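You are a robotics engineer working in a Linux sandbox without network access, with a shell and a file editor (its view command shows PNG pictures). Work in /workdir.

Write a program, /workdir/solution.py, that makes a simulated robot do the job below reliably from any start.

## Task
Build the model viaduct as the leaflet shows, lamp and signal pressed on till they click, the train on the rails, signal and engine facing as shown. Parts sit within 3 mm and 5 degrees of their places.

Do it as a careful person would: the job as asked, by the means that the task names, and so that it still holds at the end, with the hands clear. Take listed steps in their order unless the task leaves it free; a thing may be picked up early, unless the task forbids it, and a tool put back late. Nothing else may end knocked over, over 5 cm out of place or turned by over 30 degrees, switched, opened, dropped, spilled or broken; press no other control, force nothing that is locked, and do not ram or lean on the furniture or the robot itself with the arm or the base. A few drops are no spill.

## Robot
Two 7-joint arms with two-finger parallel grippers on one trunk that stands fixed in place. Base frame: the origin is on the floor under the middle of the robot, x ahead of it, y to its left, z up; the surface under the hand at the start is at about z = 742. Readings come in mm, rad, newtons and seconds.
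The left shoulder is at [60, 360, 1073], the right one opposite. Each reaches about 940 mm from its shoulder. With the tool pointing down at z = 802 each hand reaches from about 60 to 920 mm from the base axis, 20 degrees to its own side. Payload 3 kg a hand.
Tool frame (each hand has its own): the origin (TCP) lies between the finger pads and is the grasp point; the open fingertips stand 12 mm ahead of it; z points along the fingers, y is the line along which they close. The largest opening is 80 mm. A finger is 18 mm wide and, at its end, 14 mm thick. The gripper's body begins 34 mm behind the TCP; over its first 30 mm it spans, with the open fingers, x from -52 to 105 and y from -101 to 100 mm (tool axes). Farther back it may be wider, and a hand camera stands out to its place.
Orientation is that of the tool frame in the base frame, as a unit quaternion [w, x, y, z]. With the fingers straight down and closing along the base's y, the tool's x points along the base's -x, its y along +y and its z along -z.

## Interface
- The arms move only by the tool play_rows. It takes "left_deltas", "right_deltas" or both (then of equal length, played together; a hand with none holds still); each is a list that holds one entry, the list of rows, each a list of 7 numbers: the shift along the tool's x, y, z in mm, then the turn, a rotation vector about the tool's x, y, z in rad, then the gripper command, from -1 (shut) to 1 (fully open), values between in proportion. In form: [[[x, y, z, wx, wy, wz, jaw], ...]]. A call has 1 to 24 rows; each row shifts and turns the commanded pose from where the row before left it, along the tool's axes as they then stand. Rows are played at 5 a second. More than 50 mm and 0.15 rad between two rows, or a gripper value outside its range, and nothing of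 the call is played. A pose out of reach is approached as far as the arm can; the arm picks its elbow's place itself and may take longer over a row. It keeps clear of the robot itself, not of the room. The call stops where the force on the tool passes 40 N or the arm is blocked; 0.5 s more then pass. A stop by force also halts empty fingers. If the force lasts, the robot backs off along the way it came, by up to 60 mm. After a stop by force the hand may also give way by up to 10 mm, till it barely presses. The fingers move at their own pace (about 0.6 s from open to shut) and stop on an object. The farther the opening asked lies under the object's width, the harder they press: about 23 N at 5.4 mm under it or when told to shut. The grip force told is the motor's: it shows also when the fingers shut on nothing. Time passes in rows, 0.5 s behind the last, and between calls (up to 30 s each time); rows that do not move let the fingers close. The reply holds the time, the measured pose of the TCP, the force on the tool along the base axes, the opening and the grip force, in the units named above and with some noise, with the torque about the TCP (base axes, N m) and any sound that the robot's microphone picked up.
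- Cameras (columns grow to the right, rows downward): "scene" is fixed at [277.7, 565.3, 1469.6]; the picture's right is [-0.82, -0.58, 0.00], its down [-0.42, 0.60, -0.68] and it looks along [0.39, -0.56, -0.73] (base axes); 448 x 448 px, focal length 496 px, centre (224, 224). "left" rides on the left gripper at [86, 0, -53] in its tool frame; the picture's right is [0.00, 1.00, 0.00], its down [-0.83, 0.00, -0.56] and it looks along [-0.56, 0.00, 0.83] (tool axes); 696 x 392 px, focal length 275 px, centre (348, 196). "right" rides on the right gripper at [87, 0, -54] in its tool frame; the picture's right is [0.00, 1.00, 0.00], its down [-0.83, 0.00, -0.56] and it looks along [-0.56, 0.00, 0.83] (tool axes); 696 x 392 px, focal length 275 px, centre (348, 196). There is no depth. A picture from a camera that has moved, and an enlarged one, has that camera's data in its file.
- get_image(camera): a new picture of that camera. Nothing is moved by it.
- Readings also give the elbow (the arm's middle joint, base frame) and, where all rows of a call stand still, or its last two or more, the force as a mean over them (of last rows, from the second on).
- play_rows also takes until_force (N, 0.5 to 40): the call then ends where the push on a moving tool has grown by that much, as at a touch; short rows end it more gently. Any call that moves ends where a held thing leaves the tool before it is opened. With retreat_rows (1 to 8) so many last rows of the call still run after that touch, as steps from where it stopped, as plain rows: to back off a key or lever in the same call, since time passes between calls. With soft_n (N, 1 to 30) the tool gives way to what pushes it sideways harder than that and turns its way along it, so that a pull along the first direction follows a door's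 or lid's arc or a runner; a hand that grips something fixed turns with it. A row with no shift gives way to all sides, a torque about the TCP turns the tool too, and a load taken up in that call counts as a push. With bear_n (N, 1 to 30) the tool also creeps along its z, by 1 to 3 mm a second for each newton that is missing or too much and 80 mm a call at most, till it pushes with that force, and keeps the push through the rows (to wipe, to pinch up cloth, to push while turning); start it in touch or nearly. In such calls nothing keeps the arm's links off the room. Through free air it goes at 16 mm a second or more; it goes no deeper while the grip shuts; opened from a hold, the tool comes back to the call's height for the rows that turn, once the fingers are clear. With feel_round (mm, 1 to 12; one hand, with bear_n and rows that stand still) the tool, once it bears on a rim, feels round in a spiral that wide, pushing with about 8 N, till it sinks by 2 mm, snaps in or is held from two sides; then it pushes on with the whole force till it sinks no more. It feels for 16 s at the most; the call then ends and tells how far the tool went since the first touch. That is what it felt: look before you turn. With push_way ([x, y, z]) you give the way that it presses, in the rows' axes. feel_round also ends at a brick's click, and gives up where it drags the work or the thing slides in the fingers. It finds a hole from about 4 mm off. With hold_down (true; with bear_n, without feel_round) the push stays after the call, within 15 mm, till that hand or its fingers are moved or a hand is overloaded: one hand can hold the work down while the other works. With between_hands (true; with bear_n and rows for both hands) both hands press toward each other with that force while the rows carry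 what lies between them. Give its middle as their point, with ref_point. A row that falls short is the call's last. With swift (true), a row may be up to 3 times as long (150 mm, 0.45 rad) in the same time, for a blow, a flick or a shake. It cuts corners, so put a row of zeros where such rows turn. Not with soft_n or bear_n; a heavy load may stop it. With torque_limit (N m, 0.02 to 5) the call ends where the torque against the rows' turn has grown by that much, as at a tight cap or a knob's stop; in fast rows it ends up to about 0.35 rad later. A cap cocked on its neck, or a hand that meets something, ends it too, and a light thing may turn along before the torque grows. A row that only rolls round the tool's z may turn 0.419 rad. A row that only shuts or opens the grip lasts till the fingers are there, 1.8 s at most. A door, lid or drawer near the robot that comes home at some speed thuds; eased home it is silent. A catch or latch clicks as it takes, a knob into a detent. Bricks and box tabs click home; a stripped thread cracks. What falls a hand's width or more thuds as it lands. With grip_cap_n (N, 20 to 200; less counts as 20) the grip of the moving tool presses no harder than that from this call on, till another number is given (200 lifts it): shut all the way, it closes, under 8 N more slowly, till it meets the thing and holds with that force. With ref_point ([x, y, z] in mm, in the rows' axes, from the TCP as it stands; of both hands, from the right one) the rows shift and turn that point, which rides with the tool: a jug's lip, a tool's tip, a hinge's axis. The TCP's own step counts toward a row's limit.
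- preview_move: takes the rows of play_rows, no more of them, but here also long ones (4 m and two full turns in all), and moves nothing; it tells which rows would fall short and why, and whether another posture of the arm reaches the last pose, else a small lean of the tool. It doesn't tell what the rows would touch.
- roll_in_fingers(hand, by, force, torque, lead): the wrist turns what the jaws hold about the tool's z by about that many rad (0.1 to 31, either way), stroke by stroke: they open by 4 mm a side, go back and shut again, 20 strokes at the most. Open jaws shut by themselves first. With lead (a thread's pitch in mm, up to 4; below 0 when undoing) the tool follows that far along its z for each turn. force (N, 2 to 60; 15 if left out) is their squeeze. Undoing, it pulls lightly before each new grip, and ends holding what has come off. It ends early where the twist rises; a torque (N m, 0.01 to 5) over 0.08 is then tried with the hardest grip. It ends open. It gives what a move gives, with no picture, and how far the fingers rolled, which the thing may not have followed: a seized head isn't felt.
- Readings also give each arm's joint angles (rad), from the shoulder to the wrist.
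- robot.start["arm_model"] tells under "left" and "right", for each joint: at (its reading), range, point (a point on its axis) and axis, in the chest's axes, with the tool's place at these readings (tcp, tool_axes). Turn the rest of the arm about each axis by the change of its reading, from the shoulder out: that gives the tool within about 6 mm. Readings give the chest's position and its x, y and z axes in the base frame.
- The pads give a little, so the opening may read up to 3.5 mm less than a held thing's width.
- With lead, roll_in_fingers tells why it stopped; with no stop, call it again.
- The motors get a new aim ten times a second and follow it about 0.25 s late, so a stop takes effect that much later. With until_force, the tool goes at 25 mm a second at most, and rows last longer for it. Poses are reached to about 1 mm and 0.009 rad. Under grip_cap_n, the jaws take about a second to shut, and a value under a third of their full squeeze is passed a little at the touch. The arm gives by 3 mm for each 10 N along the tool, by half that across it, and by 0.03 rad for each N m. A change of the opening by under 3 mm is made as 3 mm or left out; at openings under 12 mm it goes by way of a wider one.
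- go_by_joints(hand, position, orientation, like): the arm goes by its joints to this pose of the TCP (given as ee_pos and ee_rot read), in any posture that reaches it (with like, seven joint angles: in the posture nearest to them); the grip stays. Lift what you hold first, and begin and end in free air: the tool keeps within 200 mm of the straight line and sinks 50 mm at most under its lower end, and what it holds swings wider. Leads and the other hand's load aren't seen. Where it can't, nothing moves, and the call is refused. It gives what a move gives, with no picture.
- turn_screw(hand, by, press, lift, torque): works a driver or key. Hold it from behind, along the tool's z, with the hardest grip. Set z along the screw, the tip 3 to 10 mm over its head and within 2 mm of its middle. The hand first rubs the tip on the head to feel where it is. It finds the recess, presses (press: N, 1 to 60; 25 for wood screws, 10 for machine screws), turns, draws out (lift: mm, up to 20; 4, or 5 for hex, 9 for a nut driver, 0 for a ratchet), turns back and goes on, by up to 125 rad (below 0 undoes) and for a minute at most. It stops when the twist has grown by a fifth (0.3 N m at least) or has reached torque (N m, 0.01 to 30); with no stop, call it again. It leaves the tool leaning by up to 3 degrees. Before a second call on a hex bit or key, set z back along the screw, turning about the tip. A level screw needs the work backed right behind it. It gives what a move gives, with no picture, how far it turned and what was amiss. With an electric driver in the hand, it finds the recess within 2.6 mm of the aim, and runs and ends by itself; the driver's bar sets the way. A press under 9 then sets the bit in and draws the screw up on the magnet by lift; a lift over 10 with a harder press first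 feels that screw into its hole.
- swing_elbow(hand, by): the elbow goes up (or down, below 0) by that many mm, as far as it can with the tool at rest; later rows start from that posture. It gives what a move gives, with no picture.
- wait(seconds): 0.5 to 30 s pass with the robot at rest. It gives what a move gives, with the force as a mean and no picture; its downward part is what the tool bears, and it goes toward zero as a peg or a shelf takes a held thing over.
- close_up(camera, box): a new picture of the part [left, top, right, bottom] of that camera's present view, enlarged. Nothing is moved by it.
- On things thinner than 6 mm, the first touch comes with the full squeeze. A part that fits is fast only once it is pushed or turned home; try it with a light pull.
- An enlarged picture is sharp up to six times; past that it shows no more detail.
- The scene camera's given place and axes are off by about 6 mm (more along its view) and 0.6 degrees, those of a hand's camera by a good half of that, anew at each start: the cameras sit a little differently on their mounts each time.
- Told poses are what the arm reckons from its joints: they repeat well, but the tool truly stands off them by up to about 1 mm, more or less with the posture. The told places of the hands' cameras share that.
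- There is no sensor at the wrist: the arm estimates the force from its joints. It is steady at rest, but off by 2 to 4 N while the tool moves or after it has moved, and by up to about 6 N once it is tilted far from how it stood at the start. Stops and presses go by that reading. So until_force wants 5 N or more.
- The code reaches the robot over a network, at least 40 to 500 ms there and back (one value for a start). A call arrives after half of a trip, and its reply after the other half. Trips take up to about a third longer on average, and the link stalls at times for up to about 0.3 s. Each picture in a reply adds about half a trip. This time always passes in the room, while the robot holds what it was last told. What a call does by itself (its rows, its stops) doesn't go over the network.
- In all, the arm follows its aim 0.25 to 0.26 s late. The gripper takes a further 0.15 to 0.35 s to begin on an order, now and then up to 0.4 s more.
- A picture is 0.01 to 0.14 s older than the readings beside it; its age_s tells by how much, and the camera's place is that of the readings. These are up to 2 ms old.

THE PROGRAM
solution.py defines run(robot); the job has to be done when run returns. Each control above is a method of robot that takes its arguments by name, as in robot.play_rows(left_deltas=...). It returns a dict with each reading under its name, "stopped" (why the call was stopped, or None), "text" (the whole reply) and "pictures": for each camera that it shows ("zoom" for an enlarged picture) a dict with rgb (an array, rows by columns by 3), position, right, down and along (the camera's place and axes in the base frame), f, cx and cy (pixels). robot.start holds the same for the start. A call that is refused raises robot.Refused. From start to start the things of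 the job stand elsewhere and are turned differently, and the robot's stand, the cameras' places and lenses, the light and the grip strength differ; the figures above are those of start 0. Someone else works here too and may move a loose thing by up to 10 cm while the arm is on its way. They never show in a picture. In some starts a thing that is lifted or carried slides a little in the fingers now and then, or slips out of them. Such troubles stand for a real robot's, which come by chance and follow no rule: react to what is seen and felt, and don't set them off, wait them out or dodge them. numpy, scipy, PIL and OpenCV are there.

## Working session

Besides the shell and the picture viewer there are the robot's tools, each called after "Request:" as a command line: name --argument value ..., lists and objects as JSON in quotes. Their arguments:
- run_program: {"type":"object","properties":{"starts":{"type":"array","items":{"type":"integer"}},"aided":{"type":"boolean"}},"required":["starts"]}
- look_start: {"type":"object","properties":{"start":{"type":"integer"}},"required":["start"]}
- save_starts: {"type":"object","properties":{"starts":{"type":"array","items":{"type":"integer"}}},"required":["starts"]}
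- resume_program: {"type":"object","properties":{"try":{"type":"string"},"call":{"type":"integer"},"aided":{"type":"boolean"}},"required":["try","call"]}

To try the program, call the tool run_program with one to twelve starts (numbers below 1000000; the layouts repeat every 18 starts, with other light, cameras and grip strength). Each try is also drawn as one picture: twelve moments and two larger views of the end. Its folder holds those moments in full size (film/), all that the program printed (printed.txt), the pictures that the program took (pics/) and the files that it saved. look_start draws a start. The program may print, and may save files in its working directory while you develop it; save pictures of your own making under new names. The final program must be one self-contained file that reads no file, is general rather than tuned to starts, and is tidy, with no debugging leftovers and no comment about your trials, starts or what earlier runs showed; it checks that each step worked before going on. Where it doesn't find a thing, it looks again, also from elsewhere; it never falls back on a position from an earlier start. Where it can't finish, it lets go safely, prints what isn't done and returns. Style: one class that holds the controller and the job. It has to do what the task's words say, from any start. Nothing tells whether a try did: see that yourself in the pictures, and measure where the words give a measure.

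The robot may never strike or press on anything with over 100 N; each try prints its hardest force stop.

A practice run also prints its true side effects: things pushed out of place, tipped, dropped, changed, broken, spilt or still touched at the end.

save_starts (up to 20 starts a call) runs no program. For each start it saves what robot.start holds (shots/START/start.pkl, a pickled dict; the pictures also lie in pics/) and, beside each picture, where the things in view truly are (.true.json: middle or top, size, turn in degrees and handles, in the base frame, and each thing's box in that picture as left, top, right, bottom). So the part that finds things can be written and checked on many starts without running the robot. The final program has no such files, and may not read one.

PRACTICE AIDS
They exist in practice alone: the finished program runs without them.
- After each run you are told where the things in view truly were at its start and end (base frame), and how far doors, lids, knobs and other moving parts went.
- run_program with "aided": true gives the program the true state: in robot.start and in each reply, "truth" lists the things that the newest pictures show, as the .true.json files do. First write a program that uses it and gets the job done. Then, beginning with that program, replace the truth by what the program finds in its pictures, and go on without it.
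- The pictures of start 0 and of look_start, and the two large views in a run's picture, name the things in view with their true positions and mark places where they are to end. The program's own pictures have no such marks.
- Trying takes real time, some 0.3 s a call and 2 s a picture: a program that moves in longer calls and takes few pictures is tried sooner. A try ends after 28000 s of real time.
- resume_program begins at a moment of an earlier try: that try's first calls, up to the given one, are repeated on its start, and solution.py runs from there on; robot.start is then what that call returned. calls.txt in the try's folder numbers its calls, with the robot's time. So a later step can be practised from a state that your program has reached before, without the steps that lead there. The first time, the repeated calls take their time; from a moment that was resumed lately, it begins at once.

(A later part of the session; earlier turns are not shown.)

```bash
cd /workdir; cat src/35_find.py src/40_arm.py
```

```text
# ---------------------------------------------------------------- finding things in pictures

# Brightness, red over green and green over blue (logarithms, against the grey mat), then the leeway of each.
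PAINTS = {
    'baize': (-0.1, -0.4, 0.14, 0.45, 0.15, 0.1),
    'ballast': (0.05, 0.08, 0.09, 0.55, 0.12, 0.11), 'black': (-0.6, 0.08, 0.04, 0.5, 0.12, 0.12),
    'brass': (0.05, 0.17, 0.8, 0.45, 0.12, 0.3), 'brick': (-0.35, 0.6, 0.27, 0.45, 0.24, 0.15),
    'cream': (0.45, 0.06, 0.19, 0.45, 0.07, 0.08), 'dark green': (-0.45, -0.24, 0.16, 0.38, 0.13, 0.11),
    'door': (-0.55, -0.12, -0.04, 0.4, 0.16, 0.1), 'earth': (-0.3, 0.2, 0.27, 0.45, 0.12, 0.2),
    'glass': (0.42, 0.06, 0.42, 0.45, 0.11, 0.2), 'grass': (-0.04, -0.12, 0.75, 0.4, 0.1, 0.22),
    'green': (-0.35, -0.5, 0.5, 0.45, 0.18, 0.18), 'load': (-0.3, 0.2, 0.6, 0.9, 0.12, 0.7),
    'mat': (-0.03, 0.0, 0.0, 0.35, 0.06, 0.05), 'paper': (0.55, 0.02, 0.04, 0.5, 0.08, 0.09),
    'red': (-0.25, 0.72, 0.25, 0.4, 0.25, 0.22), 'scarlet': (-0.1, 0.95, 0.12, 0.45, 0.35, 0.15),
    'slate': (-0.25, -0.01, -0.04, 0.4, 0.08, 0.06), 'steel': (0.5, 0.0, 0.03, 0.45, 0.08, 0.08),
    'stone': (0.35, 0.13, 0.33, 0.45, 0.09, 0.15), 'wall': (0.1, 0.09, 0.14, 0.5, 0.1, 0.12),
    'water': (-0.05, -0.4, -0.07, 0.45, 0.15, 0.1), 'white': (0.55, 0.04, 0.11, 0.36, 0.08, 0.09),
    'wood': (0.45, 0.15, 0.28, 0.35, 0.07, 0.1), 'yellow': (-0.05, 0.27, 1.05, 0.5, 0.12, 0.3),
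}
MAT_COLOUR = np.array([4.73, 0.10, 0.04], np.float32)
SHADOW_TINT = np.array([1, -0.12, -0.1], np.float32)
CELL = 2.0
MAT_SIZE = np.array([330, 760])
LEAFLET_WIDTH = 420
# The marks that tell which way round a nearly symmetric part lies: their paint, and points on them.
MARKS = {'base': ('cream', [(-70 + x, -44 + y, 10) for x in (-8, 0, 8) for y in (-4, 4)]),
         'deck': ('brass', [(x, 21.5, z) for x in (-103, 103) for z in (18, 20, 21.5)])}


def tones(image):
    return np.stack([image.mean(-1), image[..., 0] - image[..., 1], image[..., 1] - image[..., 2]], -1)


def likeness(colours, paint, shade=0.0, shadow=0.0):
    """How well colours suit a paint, 0 to 1, on a face that should be 'shade' and may be 'shadow' darker than a top."""
    spec = np.array(PAINTS[paint], np.float32)
    miss = colours - spec[:3]
    miss[..., 0] += shade
    miss -= miss[..., :1].clip(-np.reshape(shadow, (-1, 1)), 0) * SHADOW_TINT
    return 1 / (1 + ((miss / spec[3:]) ** 2).sum(-1) ** 2 / 4)


def told_camera(picture):
    axes = np.column_stack([picture['right'], picture['down'], picture['along']])
    return pose(picture['position'], Rotation.from_matrix(axes).as_matrix())


def make_view(picture, camera, tool, gap):
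    """A hand's picture made ready for use: logarithmic, balanced on the grey mat, the fingers masked."""
    image = np.log(picture['rgb'].astype(np.float32) + 25)
    colours = tones(cv2.GaussianBlur(image, (0, 0), 1.0)) - MAT_COLOUR
    sparse = colours[::4, ::4].reshape(-1, 3)
    grey = sparse[(np.abs(sparse) < (0.4, 0.08, 0.07)).all(1)]
    if len(grey) > 0.1 * len(sparse):
        colours -= np.median(grey, axis=0)
    view = SimpleNamespace(image=image, colours=colours, camera=camera, tool=tool, f=picture['f'],
                           centre=np.array([picture['cx'], picture['cy']]) - 0.5,
                           blockers=[(fingers(round(gap), 1.0), tool)], mask=np.ones(image.shape[:2], np.float32))
    return masked(view, view.blockers)


def masked(view, bodies):
    """The view without the pixels that the (shape, pose) pairs cover."""
    mask = view.mask.copy()
    for form, frame in bodies:
        for s in form.solids:
            outline = cv2.convexHull(project(view, apply(frame, s.points))[0].clip(-2e4, 2e4).astype(np.int32))
            cv2.fillConvexPoly(mask, outline, 0)
    return SimpleNamespace(**{**vars(view), 'mask': mask})


def plan_layer(views, area, z):
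    """The pictures laid on the level plane at height z over area (x0, y0, x1, y1), in cells, rows along x.

    Gives the mean colour, the mean direction of edges (as cosine and sine of twice their normal's angle)
    and the number of pictures that show each cell.
    """
    rows, columns = int((area[2] - area[0]) / CELL), int((area[3] - area[1]) / CELL)
    colours, edges = np.zeros((rows, columns, 3), np.float32), np.zeros((rows, columns, 2), np.float32)
    count = np.zeros((rows, columns, 1), np.float32)
    fine = CELL / 2
    for view in views:
        origin = np.array([area[0] - fine / 2, area[1] - fine / 2, z]) - view.camera[:3, 3]
        lens = np.array([[view.f, 0, view.centre[0]], [0, view.f, view.centre[1]], [0, 0, 1]])
        warp = lens @ view.camera[:3, :3].T @ np.column_stack([fine * Y, fine * X, origin])
        flat, seen = (cv2.warpPerspective(image, warp, (2 * columns, 2 * rows), flags=cv2.INTER_LINEAR | cv2.WARP_INVERSE_MAP)
                      for image in (view.colours, view.mask))
        seen = cv2.erode((seen > 0.99).astype(np.uint8), np.ones((5, 5), np.uint8))
        left, top, width, height = cv2.boundingRect(seen[::2, ::2].copy())
        if width == 0:
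            continue
        cells, crop = np.s_[top:top + height, left:left + width], np.s_[2 * top:2 * (top + height), 2 * left:2 * (left + width)]
        flat = cv2.GaussianBlur(flat[crop], (0, 0), 0.7)
        dx, dy = (cv2.Sobel(flat, cv2.CV_32F, a, b, scale=0.25) for a, b in ((0, 1), (1, 0)))
        xx, xy, yy = (np.einsum('ijk,ijk->ij', a, b) for a, b in ((dx, dx), (dx, dy), (dy, dy)))
        direction = np.dstack([xx - yy, 2 * xy]) / (xx + yy + 0.14 ** 2)[..., None]
        weight = seen[crop][::2, ::2, None]
        colours[cells] += weight * flat[::2, ::2]
        edges[cells] += weight * cv2.GaussianBlur(direction, (0, 0), 1.1)[::2, ::2]
        count[cells] += weight
    return colours / np.maximum(count, 1), edges / np.maximum(count, 1), count[..., 0]


def look_from_above(kind, rest):
    """A few surface points with their paint, and edge points with their direction, that show from above."""
    back = inverse(rest)
    eye = apply(back, 5000 * Z)
    up = back[:3, 2]
    faces, edges = kind.faces, kind.edges
    spots = np.flatnonzero((faces.normals @ up > 0.5) & (faces.points @ up + rest[2, 3] < 100))
    for slant in (X, -X, Y, -Y):
        spots = spots[~hidden(kind.planes, faces.points[spots], apply(back, 5000 * Z + 1200 * slant))]
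    tops = (edges.normals @ up > 0.2).sum(1)
    flat = np.abs(unit(edges.half) @ up) < 0.9
    lines = np.flatnonzero(flat & ((tops == 1) | (tops == 2) & (edges.crisp == 1)) & (edges.points @ up + rest[2, 3] < 100))
    lines = lines[~hidden(kind.planes, edges.points[lines], eye)]
    random = np.random.default_rng(0)
    spots = random.permutation(spots)[:40]
    length = np.linalg.norm(edges.half[lines], axis=1)
    lines = random.choice(lines, min(len(lines), 70), replace=False, p=length / length.sum())
    along = edges.half[lines] @ rest[:3, :3].T
    return (apply(rest, faces.points[spots]), faces.paints[spots],
            apply(rest, edges.points[lines]), np.arctan2(along[:, 1], along[:, 0]) + np.pi / 2)


def likely_poses(layer, area, kind, rest, level, taken, count):
    """The best matches (score, pose), seen from above, of a kind lying in one way on a top at height 'level'."""
    spots, paints, lines, normals = look_from_above(kind, rest)
    reach = np.linalg.norm(np.vstack([spots, lines])[:, :2], axis=1).max()
    pad = int(reach / CELL) + 2
    maps = {}

    def padded(z, paint):
        key = (4 * round((level + z) / 4), paint)
        if key not in maps:
            colours, edges, seen = layer(key[0])
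            image = edges if paint is None else np.where(seen > 0, likeness(colours, paint), 0.5)[..., None]
            maps[key] = np.pad(image.transpose(2, 0, 1), ((0, 0), (pad, pad), (pad, pad))).astype(np.float32)
        return maps[key]

    rows, columns = layer(4 * round(level / 4))[2].shape
    best, best_yaw = np.zeros((rows, columns), np.float32), np.zeros((rows, columns))
    for yaw in np.linspace(0, 360, 4 * int(np.clip(0.55 * reach, 9, 90)), endpoint=False):
        rotation = turn(Z, yaw)[:2, :2] / CELL
        colour, edge = np.zeros_like(best), np.zeros_like(best)
        for (i, j), z, paint in zip(np.rint(spots[:, :2] @ rotation.T).astype(int) + pad, spots[:, 2], paints):
            colour += padded(z, paint)[0, i:i + rows, j:j + columns]
        for (i, j), z, angle in zip(np.rint(lines[:, :2] @ rotation.T).astype(int) + pad, lines[:, 2], 2 * (normals + np.radians(yaw))):
            cosine, sine = padded(z, None)[:, i:i + rows, j:j + columns]
            edge += cv2.addWeighted(cosine, np.cos(angle), sine, np.sin(angle), 0)
        score = edge * colour ** 2
        best_yaw[score > best] = yaw
        np.maximum(best, score, out=best)
    peaks = np.argwhere((best == ndimage.maximum_filter(best, 9)) & (best > 0))
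    peaks = peaks[np.argsort(-best[tuple(peaks.T)])][:10 * count]
    matches = ((best[i, j] / len(lines) / len(spots) ** 2, pose((area[0] + CELL * i, area[1] + CELL * j, level), turn(Z, best_yaw[i, j])) @ rest)
               for i, j in peaks)
    return list(islice((match for match in matches if not overlaps(kind, match[1], taken)), count))


def overlaps(kind, frame, bodies, depth=2.5):
    """Whether the shape reaches into any of the (shape, pose) pairs."""
    points = apply(frame, kind.faces.points[::max(1, len(kind.faces.points) // 150)])
    middle = apply(frame, kind.centre)
    for form, place in bodies:
        if np.linalg.norm(apply(place, form.centre) - middle) < form.radius + kind.radius:
            local = apply(inverse(place), points)
            if (clearance(form.planes, local).min(1) < 0).mean() > 0.1 or clearance(form.planes, local).min() < -depth:
                return True
    return False


def colour_match(views, form, frame, others):
    """How well the visible surface has its paints, 0 to 1, and how much of it the pictures show."""
    pick = slice(None, None, max(1, len(form.faces.points) // 900))
    points, paints = apply(frame, form.faces.points[pick]), form.faces.paints[pick]
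    normals = form.faces.normals[pick] @ frame[:3, :3].T
    suits, showing = {}, 0.0
    for view in views:
        pixels = project(view, points)[0]
        seen = (unit(view.camera[:3, 3] - points) * normals).sum(1) > 0.25
        seen[seen] = ~hidden(form.planes, form.faces.points[pick][seen], apply(inverse(frame), view.camera[:3, 3]))
        possible = seen.sum()
        seen &= in_picture(view, pixels, 2)
        seen[seen] = unblocked(view, points[seen], others)
        showing = max(showing, seen.sum() / max(possible, 1))
        for paint in set(paints[seen]):
            chosen = seen & (paints == paint)
            shade = 0.3 * (1 - normals[chosen, 2].clip(0))
            shadow = (1 - np.linalg.norm(points[chosen] - view.tool[:3, 3], axis=1) / 200).clip(0)
            suits.setdefault(paint, []).extend(likeness(lookup(view.colours, pixels[chosen]), paint, shade, shadow))
    if not suits:
        return 0.0, 0.0
    means = [np.log(np.mean(values) + 0.03) for values in suits.values()]
    return np.exp(np.average(means, weights=[len(values) ** 0.5 for values in suits.values()])), showing


def level_moves(form, reach):
    return np.array([[reach, 0, 0, 0, 0, 0], [0, reach, 0, 0, 0, 0], [0, 0, 0, 0, 0, min(reach / form.radius, 0.2)]])


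def settle(views, kind, frame, others, reach=4.0, loose=1.0):
    """Fits a thing that rests on a top to the pictures; gives its pose and how sure that is, 0 to 1.

    'loose' scales how far its height and lean may give. In being sure, each picture is allowed a small error of its own.
    """
    start = slide_to_edges(views, kind, frame, others, level_moves(kind, reach), reach)
    lean = loose * (1.5 if kind.radius < 70 else 0.6)
    stiffness = stiffness_of((4, 4, 0.7 * loose), (lean, lean, 5))
    frame, support, _ = snap_to_edges(views, kind, start, others, stiffness, spreads=(1.5, 0.8, 0.4))
    if len(views) < 2:
        return frame, sureness_of(support, *colour_match(views, kind, frame, others))
    verdicts = []
    for view in views:
        own, support, _ = snap_to_edges([view], kind, frame, others, stiffness_of((1, 1, 0.5), (0.5, 0.5, 1)), spreads=(0.8, 0.4))
        verdicts.append((support, *colour_match([view], kind, own, others)))
    supports, colours, showing = np.array(verdicts).T
    return frame, np.average(sureness_of(supports, colours, showing.max()), weights=showing ** 2 + 1e-6)


def settle_lengthwise(views, kind, frame, others, loose=1.0):
    """As settle, but a long part, whose ends tell little, is tried at several places along its length."""
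    frame, sureness = settle(views, kind, frame, others, loose=loose)
    shifts = (-24, -16, -8, 8, 16, 24) if kind.radius > 70 and sureness > 0.15 else ()
    tries = [settle(views, kind, frame @ pose(shift * X), others, loose=loose) for shift in shifts]
    return max([(frame, sureness), *tries], key=lambda item: item[1])


def best_views(views, point, count=3):
    """The pictures that show a point largest and nearest to their middle."""
    def worth(view):
        pixel, depth = project(view, point)
        edge = min(*pixel, *(np.array(view.image.shape[1::-1]) - pixel))
        return min(edge * depth / view.f, 40) * view.f / depth
    return sorted((view for view in views if worth(view) > 0), key=worth, reverse=True)[:count]


def right_way_round(views, kind, frame):
    """Of a nearly symmetric part's two headings, the one in which its marks show."""
    if kind.name not in MARKS:
        return frame
    paint, marks = MARKS[kind.name]

    def marked(heading):
        total = 0.0
        for view in views:
            pixels = project(view, apply(heading, marks))[0]
            total += likeness(lookup(view.colours, pixels), paint) @ in_picture(view, pixels)
        return total
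    return max((frame, frame @ pose(rotation=turn(Z, 180))), key=marked)


def find_mat(layer, area):
    """The grey mat's near, right, far and left edge."""
    colours, _, seen = layer(TABLE_Z)
    grey = np.where(seen > 0, likeness(colours, 'mat') - likeness(colours, 'wood') - likeness(colours, 'baize') - 0.1, 0)
    cover = cv2.matchTemplate(grey.astype(np.float32), np.ones((MAT_SIZE / CELL).astype(int), np.float32), cv2.TM_CCORR)
    corner = area[:2] + CELL * (np.array(np.unravel_index(cover.argmax(), cover.shape)) - 0.5)
    return np.r_[corner, corner + MAT_SIZE]


def find_leaflets(layer, area, mat):
    """Points all over the leaflets, which stand behind the mats and lean back: the viaduct's and the neighbour's."""
    colours, _, seen = layer(TABLE_Z)
    (top, first), (bottom, last) = ((np.array([[mat[2] + 8, mat[1]], [mat[2] + 20, mat[3]]]) - area[:2]) / CELL).astype(int).clip(0)
    strip = np.s_[top:bottom, first:last]
    covered = np.where(seen[strip] > 0, 1 - likeness(colours[strip], 'wood') + likeness(colours[strip], 'paper'), 1).mean(0)
    right = area[1] + CELL * (first + np.convolve(covered, np.ones(int(LEAFLET_WIDTH / CELL)), 'valid').argmax())
    ys = np.r_[np.arange(right - 12, right + LEAFLET_WIDTH + 16, 8), np.arange(mat[1] - 420, mat[1] - 32, 8)]
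    return np.array([(mat[2] + 4 + 0.57 * height, y, TABLE_Z + height) for y in ys for height in range(0, 275, 10)])


def find_strangers(views, known, mat):
    """Points over whatever stands on the neighbour's green mat, to the right of the grey one."""
    area = (mat[0] + 8, mat[1] - 200, mat[2] - 8, mat[1] - 30)
    colours, _, seen = plan_layer([masked(view, known) for view in views], area, TABLE_Z)
    strange = ndimage.binary_opening((likeness(colours, 'baize') < 0.15) & (seen > 0), iterations=4)
    spots = area[:2] + 3 * CELL * np.argwhere(ndimage.binary_dilation(strange)[::3, ::3])
    return np.array([(x, y, TABLE_Z + height) for x, y in spots for height in (10, 25, 38)]).reshape(-1, 3)


def search(views, layer, area, kind, rests, known, level=TABLE_Z, count=4):
    """Fair matches of a kind within the area and clear of the known things, as (sureness, kind, pose)."""
    guesses = []
    for rest in rests:
        for score, frame in likely_poses(layer, area, kind, rest, level, known, (18 if kind.radius < 40 else 8) * count):
            near = best_views(views, apply(frame, kind.centre))
            for guess in (frame, twisted(frame, np.r_[0, 0, 0, 0, 0, np.pi], apply(frame, kind.centre))):
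                if guess is frame or all(angle_between(guess, frame @ twin) > 20 for twin in kind.symmetry):
                    colour, showing = colour_match(near, kind, guess, known)
                    guesses.append((colour * min(1.0, 0.4 + showing) * score ** 0.5, guess, near))
    found = []
    for _, guess, near in sorted(guesses, key=lambda item: -item[0])[:2 * count]:
        frame, sureness = settle(near, kind, guess, known)
        if not overlaps(kind, frame, known):
            found.append((sureness, kind, right_way_round(best_views(views, frame[:3, 3], 8), kind, frame)))
    return found


def sight_base(view, kind, frame, reaches):
    """The base's pose as one picture shows it and the weight (root of the information) of that; None if unclear."""
    if in_picture(view, project(view, apply(frame, kind.edges.points))[0], 10).mean() < 0.4:
        return None
    for reach in reaches:
        frame = slide_to_edges([view], kind, frame, [], np.hstack([view.camera[:3, :3].T * reach, np.zeros((3, 3))]), reach)
        frame = slide_to_edges([view], kind, frame, [], level_moves(kind, reach / 2), reach / 2)
    frame, support, information = snap_to_edges([view], kind, frame, [], stiffness_of((5, 5, 5), (1, 1, 1)), spreads=(2, 1, 0.5, 0.25))
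    spread = np.linalg.inv(information + stiffness_of((5, 5, 5), (1, 1, 1))) + np.linalg.inv(stiffness_of((0.3, 0.3, 0.3), (0.06, 0.06, 0.06)))
    return (frame, np.linalg.cholesky(np.linalg.inv(spread)).T) if support > 0.5 else None


def calibrate(views, kind, frame, reaches):
    """How a camera truly sits on its mount, from pictures of the base: the correction, the base's pose, the misfit."""
    sightings = [(view.camera, *sighting) for view in views if (sighting := sight_base(view, kind, frame, reaches))]
    if len(sightings) < 3:
        return pose(), frame, np.inf

    def unpacked(unknowns):
        return twisted(pose(), unknowns[:6], np.zeros(3)), pose((*unknowns[6:8], TABLE_Z), turn(Z, unknowns[8]))

    def misfit(unknowns):
        mount, base = unpacked(unknowns)
        misses = [unknowns[:6] / (5, 5, 5, 0.01, 0.01, 0.01)]
        for camera, seen, weight in sightings:
            seen = camera @ mount @ inverse(camera) @ seen
            misses.append(weight @ np.r_[apply(seen, kind.centre) - apply(base, kind.centre), rotation_between(base, seen)])
        return np.concatenate(misses)

    guess = np.r_[np.zeros(6), frame[:2, 3], np.degrees(np.arctan2(frame[1, 0], frame[0, 0]))]
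    result = least_squares(misfit, guess, loss='soft_l1', x_scale='jac')
    return *unpacked(result.x), np.sqrt(np.mean(result.fun ** 2))
# ---------------------------------------------------------------- the arm's reach

def make_arm(model, chest):
    """The joints of one arm in the base frame, at the readings that the robot gives with them."""
    return SimpleNamespace(at=np.array(model['at']), limits=np.array(model['range']),
                           points=apply(chest, model['point']), axes=unit(np.array(model['axis']) @ chest[:3, :3].T),
                           tool=chest @ pose(model['tcp'], np.array(model['tool_axes']).T))


def forward(arm, angles):
    """Joint points, joint axes and the tool's position and axes for rows of joint angles."""
    rotation = np.tile(np.eye(3), (len(angles), 1, 1))
    shift = np.zeros((len(angles), 3))
    points, axes = [], []
    for point, axis, change in zip(arm.points, arm.axes, (angles - arm.at).T):
        points.append(rotation @ point + shift)
        axes.append(rotation @ axis)
        cross = np.cross(np.eye(3), axis)
        change = change[:, None, None]
        rotation = rotation @ (np.eye(3) + np.sin(change) * cross + (1 - np.cos(change)) * (cross @ cross))
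        shift = points[-1] - rotation @ point
    return np.stack(points, 1), np.stack(axes, 1), rotation @ arm.tool[:3, 3] + shift, rotation @ arm.tool[:3, :3]


def solve_arm(arm, tools):
    """Elbow-up joint angles for tool poses, and the room (rad) left to the joint limits: below zero out of reach."""
    tools = np.asarray(tools)
    low, high = arm.limits.T.copy()
    low[3] = STRETCHED_ELBOW
    angles = np.tile(ELBOW_UP, (len(tools), 1))
    wrist = tools[:, :3, 3] - 200 * tools[:, :3, 2] - arm.points[0]
    own = forward(arm, angles[:1])[2][0] - arm.points[0]
    angles[:, 0] += (np.arctan2(wrist[:, 1], wrist[:, 0]) - np.arctan2(own[1], own[0])) * np.sign(arm.axes[0, 2])
    for step in range(30):
        points, axes, position, rotation = forward(arm, angles)
        lean = np.cross(rotation[:, :, 2], tools[:, :3, 2])
        error = np.hstack([(tools[:, :3, 3] - position) / 300, lean])
        tilting = axes - rotation[:, None, :, 2] * (axes @ rotation[:, :, 2:])
        jacobian = np.concatenate([np.cross(axes, position[:, None] - points) / 300, tilting], 2)[:, :6]
        ease = -angles[:, :6] * [0, 0, 0.4, 0, 0.03, 0] * (step < 22)
        error -= np.einsum('nji,nj->ni', jacobian, ease)
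        gram = jacobian.transpose(0, 2, 1) @ jacobian + 0.003 * np.eye(6)
        change = ease + (jacobian @ np.linalg.solve(gram, error[..., None]))[..., 0]
        angles[:, :6] = (angles[:, :6] + change.clip(-0.4, 0.4)).clip(low[:6], high[:6])
    points, axes, position, rotation = forward(arm, angles)
    sine = (np.cross(rotation[:, :, 0], tools[:, :3, 0]) * axes[:, 6]).sum(1)
    middle = (low[6] + high[6]) / 2
    roll = angles[:, 6] + np.arctan2(sine, (rotation[:, :, 0] * tools[:, :3, 0]).sum(1))
    angles[:, 6] = (roll - middle + np.pi) % (2 * np.pi) - np.pi + middle
    miss = np.linalg.norm(tools[:, :3, 3] - position, axis=1) + 100 * np.linalg.norm(
        tools[:, :3, 2] - rotation[:, :, 2], axis=1)
    room = np.minimum(angles - low, high - angles).min(1)
    return angles, np.where(miss < 2, room, -1.0), points
```

```bash
cd /workdir; cat src/50_grasp.py
```

```text
# ---------------------------------------------------------------- grasps and ways

# Per kind, best first: the axis along which the jaws close, the middle of the gripped faces, the width there,
# how far the fingertips reach past that middle, and how far toward the camera a long part is taken off its middle.
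GRIPS = {
    'abutment': [(X, (5.45, 0, 82), 13, 9, 0), (Y, (5.45, 0, 82), 35.9, 9, 0), (Y, (-1, 0, 54.5), 44, 8, 0),
                 (X, (-1, 0, 54.5), 30, 8, 0), (Y, (0, 0, 30), 35.8, 8, 0), (X, (0, 0, 30), 23.8, 8, 0)],
    'pier': [(Y, (0, 0, 54.5), 44, 9, 0), (X, (0, 0, 54.5), 28, 9, 0), (Y, (0, 0, 30), 35.8, 7, 0), (X, (0, 0, 30), 19.8, 9, 0)],
    'hut': [(X, (0, 0, 17), 30, 8, 0), (Y, (0, 0, 17), 20.5, 8, 0)],
    'arch': [(Y, (0, 0, 34), 36, 10, 0), (X, (0, 0, 27), 69, 8, 0), (Y, (0, 0, 27), 36, 9, 24), (Y, (0, 0, 27), 36, 9, -24)],
    'deck': [(Y, (0, 0, 10), 58.2, 7, 18), (Y, (0, 0, 10), 58.2, 7, 0), (Y, (0, 0, 10), 58.2, 7, 34)],
    'track': [(Y, (0, 0, 7), 24.2, 2.2, 30), (Y, (0, 0, 7), 24.2, 2.2, 45), (Y, (0, 0, 7), 24.2, 2.2, 15)],
    'parapet': [(Y, (0, 0, 15.5), 8.2, 3, 18), (Y, (0, 0, 15.5), 8.2, 3, 34), (Y, (0, 0, 15.5), 8.2, 3, 0)],
    'wagon': [(Y, (0, 0, 19), 23.9, 6, 0), (X, (0, 0, 18), 44.4, 6, 0)],
    'engine': [(Y, (-3, 0, 20), 24.2, 7, 0), (X, (0, 0, 20), 53.5, 7, 0)],
}
POST_WIDTH = 4.6
MOST_ROLL = 0.55
RELIEF_CORNER = np.array([-100, -900])


def make_grasp(frame, width, cost, from_top=False):
    """A grasp: the tool's pose in the part's frame, the width held, the opening to come and go with, and a cost.

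    'taking' is the tool's pose before the fingers shut; it differs where they are to turn the part as they do.
    """
    return SimpleNamespace(frame=frame, taking=frame, width=width, opening=min(80, max(17, round(width + 9))),
                           cost=cost, from_top=from_top)


def grasp_from(axis, angle, middle, width, depth, ahead=0, cost=0.0):
    """The grasp that closes along an axis and comes from an angle about it off the part's top."""
    approach = turn(axis, angle) @ -Z
    rotation = np.column_stack([np.cross(axis, approach), axis, approach])
    cosine = max(abs(approach[2]), np.hypot(*approach[:2]))
    tips = middle + ahead * np.sign(rotation[0, 0]) * X + approach * (depth - 9 * np.sqrt(max(0, 1 - cosine ** 2))) / cosine
    return make_grasp(pose(tips - 12 * approach, rotation), width, cost, approach[2] < -0.85)


def grasps_of(kind, frame):
    """The usual grasps of a part, which now has the given pose, in which the hand touches it with the pads alone."""
    grasps = [grasp_from(side * axis, side * angle, middle, width, depth, ahead, 0.4 * rank)
              for rank, (axis, middle, width, depth, ahead) in enumerate(GRIPS.get(kind.name, ()))
              for side in (1, -1) for angle in range(0, 360, 15)]
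    if kind.name in POSTS:
        grasps += [grasp_from(turn(Z, heading) @ Y, angle, 27 * Z, POST_WIDTH, 10.2)
                   for heading in range(0, 360, 45) for angle in (0, -15, 15, -30, 30)]
        if frame[2, 2] < 0.7:
            grasps += grasps_of_lying_post(frame[2, :3])
    return [grasp for grasp in grasps if gap_between(HAND_BODY, grasp.frame, kind.skin, 4) > 3
            and gap_between(fingers(round(grasp.width) + 3), grasp.frame, kind.skin, 1) > 0.05]


def grasps_of_lying_post(up):
    """By the shaft, by the foot, and askew by the shaft so that the post swings round between the pads."""
    grasps = []
    for axis in unit(np.cross(Z, up)) * [[1], [-1]]:
        grasps += [grasp_from(axis, side * angle, z * Z, POST_WIDTH, 3.6)
                   for side in (1, -1) for angle in (*range(45, 76, 3), 90) for z in (26, 30, 34)]
        grasps += [grasp_from(axis, side * angle, 6 * Z, 15, 4) for side in (1, -1) for angle in (45, 60, 75, 90)]
        for side, angle, skew in product((1, -1), (60, 70, 80), (-60, -45, -30, 30, 45, 60)):
            grasp = grasp_from(axis, side * angle, 29 * Z, POST_WIDTH, 3.6, cost=9 + abs(skew) / 12)
            grasp.taking = twisted(grasp.frame, np.r_[0, 0, 0, np.radians(skew) * up], 29 * Z)
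            grasp.opening = round(24 + 0.6 * abs(skew))
            grasps.append(grasp)
    return grasps


def pinches_of(kind):
    """Makeshift grasps: between any two opposite faces, from all round, anywhere along the part, deep and shallow."""
    grasps, fine = [], face_samples(kind.solids, kind.planes, 2.0)
    for axis, angle in product((X, Y, Z), range(0, 360, 5)):
        approach = turn(axis, angle) @ np.roll(axis, 1)
        rotation = np.column_stack([np.cross(axis, approach), axis, approach])
        skin, faces, facing = kind.skin @ rotation, fine.points @ rotation, fine.normals @ axis
        for lever in (0, -4, 4, -8, 8, -13, 13, -20, 20, -30, 30, -42, 42, -54, 54):
            x = kind.centre @ rotation[:, 0] + lever
            strip, near = skin[np.abs(skin[:, 0] - x) < 10], np.abs(faces[:, 0] - x) < 8.5
            flanks = [faces[near & (sign * facing > 0.95)] for sign in (-1, 1)]
            for tips in strip[:, 2].min() + np.array([5, 9, 14, 20, 28]) if len(strip) else ():
                sides = np.sort(strip[strip[:, 2] < tips + 0.5, 1])[[0, -1]]
                touched = [flank[(np.abs(flank[:, 1] - y) < 1) & (np.abs(flank[:, 2] - tips + 10) < 9.5)] for flank, y in zip(flanks, sides)]
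                area, width = 4 * min(map(len, touched)), sides[1] - sides[0]
                if area > 20 and width < 72 and np.linalg.norm((touched[0].mean(0) - touched[1].mean(0))[::2]) < 4:
                    frame = pose(rotation @ (x, sides.mean(), tips - 12), rotation)
                    reach = np.linalg.norm((touched[0].mean(0) - kind.centre @ rotation)[::2])
                    grasps += [make_grasp(tool, width, 1.5 + reach / 25 + 120 / area) for tool in (frame, frame * (-1, -1, 1, 1))]
    return grasps


def ways_to_lie(kind):
    """The poses, about the origin, in which a part can safely be left on the table."""
    return [rest @ twin for rest in kind.rests for twin in kind.symmetry[:1 if abs(rest[2, 2]) > 0.9 else None]
            if (kind.corners @ rest[2, :3]).max() + rest[2, 3] < 100]


def best_for_each_move(kind, grasps, costs):
    """The best few grasps for each move between places, given by their rows of costs, and the part's ways to lie."""
    lying = [posture_costs(kind, shifted(rest, TABLE_Z * Z), grasps) for rest in ways_to_lie(kind)]
    own = np.array([grasp.cost for grasp in grasps])
    totals = (a + b + own for a, b in combinations([*costs, *lying], 2))
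    return [grasps[i] for i in sorted({i for total in totals for i in np.argsort(total)[:4] if np.isfinite(total[i])})]


def way_off(tool):
    """The direction nearest to straight up in which the open fingers slide off a part."""
    return unit(Z - tool[:3, 1] * tool[2, 1])


def crowding(tool, opening, cloud):
    """What it costs that the hand comes near the cloud on its way down to a pose; infinite if it may touch."""
    cost = 0.0
    for form, least, ample, rises in ((HAND_BODY, 3, 15, (0, 30)), (fingers(opening), 0.3, 5, (0, 12, 28))):
        gap = ample
        for rise in rises:
            gap = gap_between(form, shifted(tool, rise * way_off(tool)), cloud, gap)
            if gap < least:
                return np.inf
        cost += 4 * (1 - gap / ample) ** 2
    return cost


def share_hidden(tree, lens, points):
    """The share of the points that a cloud, given as a search tree, hides from a lens."""
    rays = lens + np.linspace(0, 0.8, 28)[:, None, None] * (points - lens)
    return np.isfinite(tree.query(rays, distance_upper_bound=2.8)[0]).any(0).mean()


def tools_for(frame, grasps):
    return frame @ np.array([grasp.frame for grasp in grasps]).reshape(-1, 4, 4)


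def posture_costs(kind, frame, grasps):
    """What it costs, per grasp, that the hand leans and comes near the table; infinite where that goes too far."""
    tools = tools_for(frame, grasps)
    lean = np.degrees(np.arccos((-tools[:, 2, 2]).clip(-1, 1)))
    sunk = min(0, height_over_table(kind, frame))
    headroom = height_over_table(HAND_BODY, tools) - sunk
    fair = (lean < 68) & (np.abs(tools[:, 2, 1]) < MOST_ROLL) & (headroom > 3.5)
    for i in np.flatnonzero(fair):
        fair[i] = height_over_table(fingers(grasps[i].opening), tools[i]) - sunk > 0.3
    return np.where(fair, (lean / 25) ** 2 + 4 * (1 - headroom / 15).clip(0) ** 2, np.inf)


def reach_costs(arm, tools):
    """What it costs that the arm comes near its limits at tool poses or just above them; infinite out of reach."""
    _, room, joints = solve_arm(arm, np.concatenate([tools, tools + 50 * np.outer([0, 0, 1, 0], [0, 0, 0, 1])]))
    room = np.where(joints[:, 5, 0] > 270, room, -1).reshape(2, -1).min(0)
    return np.where(room > 0.06, 3 * (1 - room / 0.35).clip(0) ** 2, np.inf)


def grasp_costs(arms, kind, frame, grasps, cloud, seating=False):
    """The cost, per hand and grasp, of taking or leaving a part at a pose; infinite where that can't be done.

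    For seating a part the camera also has to see it from just above that pose.
    """
    tools = tools_for(frame, grasps)
    costs = np.tile(posture_costs(kind, frame, grasps), (len(arms), 1))
    fair = np.isfinite(costs[0])
    if not fair.any():
        return costs
    costs[:, fair] += [reach_costs(arm, tools[fair]) for arm in arms]
    cloud = cloud[np.linalg.norm(cloud - frame[:3, 3], axis=1) < 330 + kind.radius]
    tree = cKDTree(cloud) if seating else None
    skin = apply(shifted(frame, 12 * Z), kind.faces.points[::len(kind.faces.points) // 24])
    cloud = np.vstack([cloud, apply(frame, kind.skin)])
    for i in np.flatnonzero(np.isfinite(costs).any(0)):
        costs[:, i] += crowding(tools[i], grasps[i].opening, cloud)
        if seating and np.isfinite(costs[:, i]).any():
            costs[:, i] += 12 * share_hidden(tree, apply(tools[i], LENS) + 12 * Z, skin) ** 2
    return costs


def stages_at(spot, kind, frame, cloud):
    """The poses in which a part, which now has the given pose, could be left at a spot."""
    if kind.name in POSTS:
        middle = apply(frame, kind.centre)
        rests = [kind.rests[0], shifted(frame, -np.r_[middle[:2], TABLE_Z + height_over_table(kind, frame)])][:1 + (frame[2, 2] < 0.7)]
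    else:
        rests = ways_to_lie(kind)
    stages = [pose(spot, turn(Z, heading)) @ rest for rest in rests for heading in range(0, 360, 30)]
    return [stage for stage in stages if gap_between(kind, stage, cloud, 20) >= 20 and apply(stage, kind.corners)[:, 0].min() > 330]


def part_way(start, end, share, spin=0):
    """The pose at a share of the straight way between two, with so many more full rolls of the tool on all of it."""
    rotation = Rotation.from_rotvec(share * rotation_between(start, end)).as_matrix()
    return pose(start[:3, 3] + share * (end[:3, 3] - start[:3, 3]), rotation @ start[:3, :3] @ turn(Z, share * 360 * spin))


def turn_on_way(start, end, spin):
    rotation = rotation_between(start, end)
    roll = 2 * np.pi * spin * unit(start[:3, 2] + end[:3, 2])
    return np.linalg.norm(rotation + roll) + 2 * abs(spin) * np.linalg.norm(np.cross(rotation, start[:3, 2]))


def line(start, end, step=40.0, spin=0):
    """Poses, a row apart, from one pose to another; the first and the last row are gentler."""
    count = int(max(np.linalg.norm(end[:3, 3] - start[:3, 3]) / step, turn_on_way(start, end, spin) / 0.135)) + 1
    shares = np.cumsum([0.4, *[1] * count, 0.4] if count > 1 else [1])
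    return [part_way(start, end, share, spin) for share in shares / shares[-1]]


def followable(arm, poses):
    """Whether the arm can go through the poses without meeting a joint's limit."""
    angles, room, _ = solve_arm(arm, poses)
    return room.min() > 0.02 and np.abs(np.diff(angles[:, 6])).max(initial=0) < 1


def keeps_clear(carried, tools, cloud, margin, height=0):
    """Whether the (shape, pose in the tool) pairs keep a margin from the cloud and a height over the table."""
    return all(height_over_table(form, tool @ place) > max(margin, height) and gap_between(form, tool @ place, cloud, margin) >= margin
               for tool in tools for form, place in carried)


def at_height(frame, z):
    return shifted(frame, (z - frame[2, 3]) * Z)


def way_over(arm, start, end, carried, cloud, floor, step):
    """Poses that lead up, across and down, as low as what is carried keeps clear; across above 'floor' if possible."""
    for (margin, height), z in product(((18, floor), (18, 0), (6, 0)), range(int(min(start[2, 3], end[2, 3])), 1130, 15)):
        first, last = (at_height(frame, max(z, frame[2, 3])) for frame in (start, end))
        for spin in (0, 1, -1) if keeps_clear(carried, (first, last), cloud, margin, height) else ():
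            across = line(first, last, 20, spin)
            if followable(arm, [start, first, *across, end]):
                if keeps_clear(carried, across, cloud, margin, height):
                    legs = [(start, first, 0), (first, last, spin), (last, end, 0)]
                    return [tool for a, b, rolls in legs if not np.allclose(a, b) for tool in line(a, b, step, rolls)]
                break
    return None


def relief_of(cloud):
    """The height of whatever stands within about 10 mm of each 5 mm cell, the cells counted from RELIEF_CORNER."""
    relief = np.full((280, 360), TABLE_Z)
    np.maximum.at(relief, tuple(np.rint((cloud[:, :2] - RELIEF_CORNER) / 5).astype(int).clip(0, (279, 359)).T), cloud[:, 2])
    return ndimage.maximum_filter(relief, 5)


def touching_heights(relief, skin, spots):
    """The height of the tool, over each of the spots, at which points that lie about it as given touch the relief."""
    cells, which = np.unique(np.rint(skin[:, :2] / 5).astype(int) @ (relief.shape[1], 1), return_inverse=True)
    lowest = np.full(len(cells), np.inf)
    np.minimum.at(lowest, which, skin[:, 2])
    under = np.rint((spots - RELIEF_CORNER) / 5).astype(int) @ (relief.shape[1], 1)
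    return (relief.take(under[..., None] + cells, mode='clip') - lowest).max(-1)


def best_bends(arm, start, end, spin, skin, relief, mat):
    """Two spots, between which the tool turns, for a way that passes over little and keeps off the table's edges."""
    ends = np.array([start[:2, 3], end[:2, 3]])
    low, high = ends.min(0) - 200, ends.max(0) + 200
    grid = np.stack(np.meshgrid(*map(np.arange, low, high, (10, 10)), indexing='ij'), -1)
    angle = turn_on_way(start, end, spin)
    lifts = np.array([touching_heights(relief, skin @ part_way(start, end, share, spin)[:3, :3].T, grid)
                      for share in np.linspace(0, 1, 2 + int(angle / 0.3))])
    edge = (grid[..., 1] - mat[3] + 130).clip(0) + (np.maximum(mat[0] - 130, 390) - grid[..., 0]).clip(0)
    risks = lifts - lifts.min((1, 2), keepdims=True) + 20 + edge / 2

    def leg(a, b, turned):
        total = 0
        for share, stage in zip(np.linspace(0, 1, 30), np.linspace(*turned, 30)):
            i, j = np.moveaxis(((a + share * (b - a) - low) / 10 + 0.5).astype(int), -1, 0)
            total = total + risks[round(stage * (len(risks) - 1)), i, j]
        return total * np.maximum(np.linalg.norm(b - a, axis=-1), 130 * angle * np.ptp(turned))

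    spots = np.vstack([ends, grid[1:-1:3, 1:-1:3].reshape(-1, 2)])
    first, last = (spots[np.isfinite(reach_costs(arm, np.array([pose((*spot, frame[2, 3]), frame[:3, :3]) for spot in spots])))
                         | (np.arange(len(spots)) == own)] for own, frame in enumerate((start, end)))
    total = leg(ends[0], first, (0, 0))[:, None] + leg(first[:, None], last, (0, 1)) + leg(last, ends[1], (1, 1))
    i, j = np.unravel_index(total.argmin(), total.shape)
    return first[i], last[j]


def low_way(arm, start, end, skin, cloud, mat, room):
    """Poses that carry points of the tool round things rather than over them, 'room' mm above what lies beneath."""
    spin = next((spin for spin in (0, 1, -1) if np.abs(np.diff(solve_arm(arm, [start, *line(start, end, 40, spin)])[0][:, 6])).max() < 1), 0)
    relief = relief_of(cloud)
    bends = [pose((*spot, 0), frame[:3, :3]) for spot, frame in zip(best_bends(arm, start, end, spin, skin, relief, mat), (start, end))]
    stops = [at_height(start, 0), *bends, at_height(end, 0)]
    way = stops[:1] + [tool for a, b, rolls in zip(stops, stops[1:], (0, spin, 0)) if not np.allclose(a, b) for tool in line(a, b, 20, rolls)]
    needs = room + np.array([touching_heights(relief, skin @ tool[:3, :3].T, tool[:2, 3]) for tool in way])
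    needs = ndimage.maximum_filter1d(needs, 3)
    needs[[0, -1]] = np.maximum(needs[[0, -1]], (start[2, 3], end[2, 3]))
    rows = np.arange(len(way))
    way = [at_height(tool, z) for tool, z in zip(way, (needs - 22 * np.abs(rows[:, None] - rows)).max(1))]
    return [*line(start, way[0], 22), *way[1:], *line(way[-1], end, 22)]


def hands_apart(a, b, margin):
    """Whether the hands keep a margin from each other in two grasps of one part, and on their ways to and from them."""
    return all(gap_between(form, near.frame @ pose(-back * Z), apply(far.frame, hand_skin(far.opening)), margin) >= margin
               for back in (0, 30) for near, far in ((a, b), (b, a)) for form in (HAND_BODY, fingers(near.opening)))


def varied(grasps, costs):
    """The cheapest grasp, as (cost, grasp), of each place along the part, lean along it, and side of the camera."""
    best = {}
    for i in np.argsort(-costs):
        frame = grasps[i].frame
        if np.isfinite(costs[i]):
            best[round(frame[0, 3] / 10), round(4 * frame[0, 2]), frame[0, 0] > 0] = costs[i], grasps[i]
    return list(best.values())


def meeting_pose(arms, kind, grasps, cloud):
    """A pose of a part before the robot in which the left and the right hand can hold it with the given grasps."""
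    wrists = [-grasp.frame[:3, 2] for grasp in grasps]
    half = np.degrees(np.arccos(np.clip(wrists[0] @ wrists[1], -1, 1))) / 2
    rotation = Rotation.align_vectors([turn(X, -half) @ Z, turn(X, half) @ Z], wrists)[0].as_matrix()
    middle = (grasps[0].frame[:3, 3] + grasps[1].frame[:3, 3]) / 2
    frames = np.array([pose((x, 0, TABLE_Z + height), turn(Y, -tilt) @ rotation) @ pose(-middle)
                       for height in range(60, 300, 40) for x in (460, 520, 580) for tilt in (0, 25, 50)])
    costs = frames[:, 2, 3] / 40 + sum(reach_costs(arm, frames @ grasp.frame @ pose(-back * Z))
                                       for arm, grasp in zip(arms, grasps) for back in (0, 60))
    carried = [(kind, pose()), *((form, grasp.frame) for grasp in grasps for form in (HAND_BODY, fingers(grasp.opening)))]
    return next((frames[i] for i in np.argsort(costs) if np.isfinite(costs[i]) and keeps_clear(carried, [frames[i]], cloud, 20)), None)


def looking_at(point, heading, slant, distance, mount):
    """The tool pose whose camera looks at a point along a heading, 'slant' degrees off straight down."""
    axes = turn(Z, heading) @ turn(Y, -slant) @ np.column_stack([Y, X, -Z])
    return pose(point - distance * axes[:, 2], axes) @ inverse(mount)
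```

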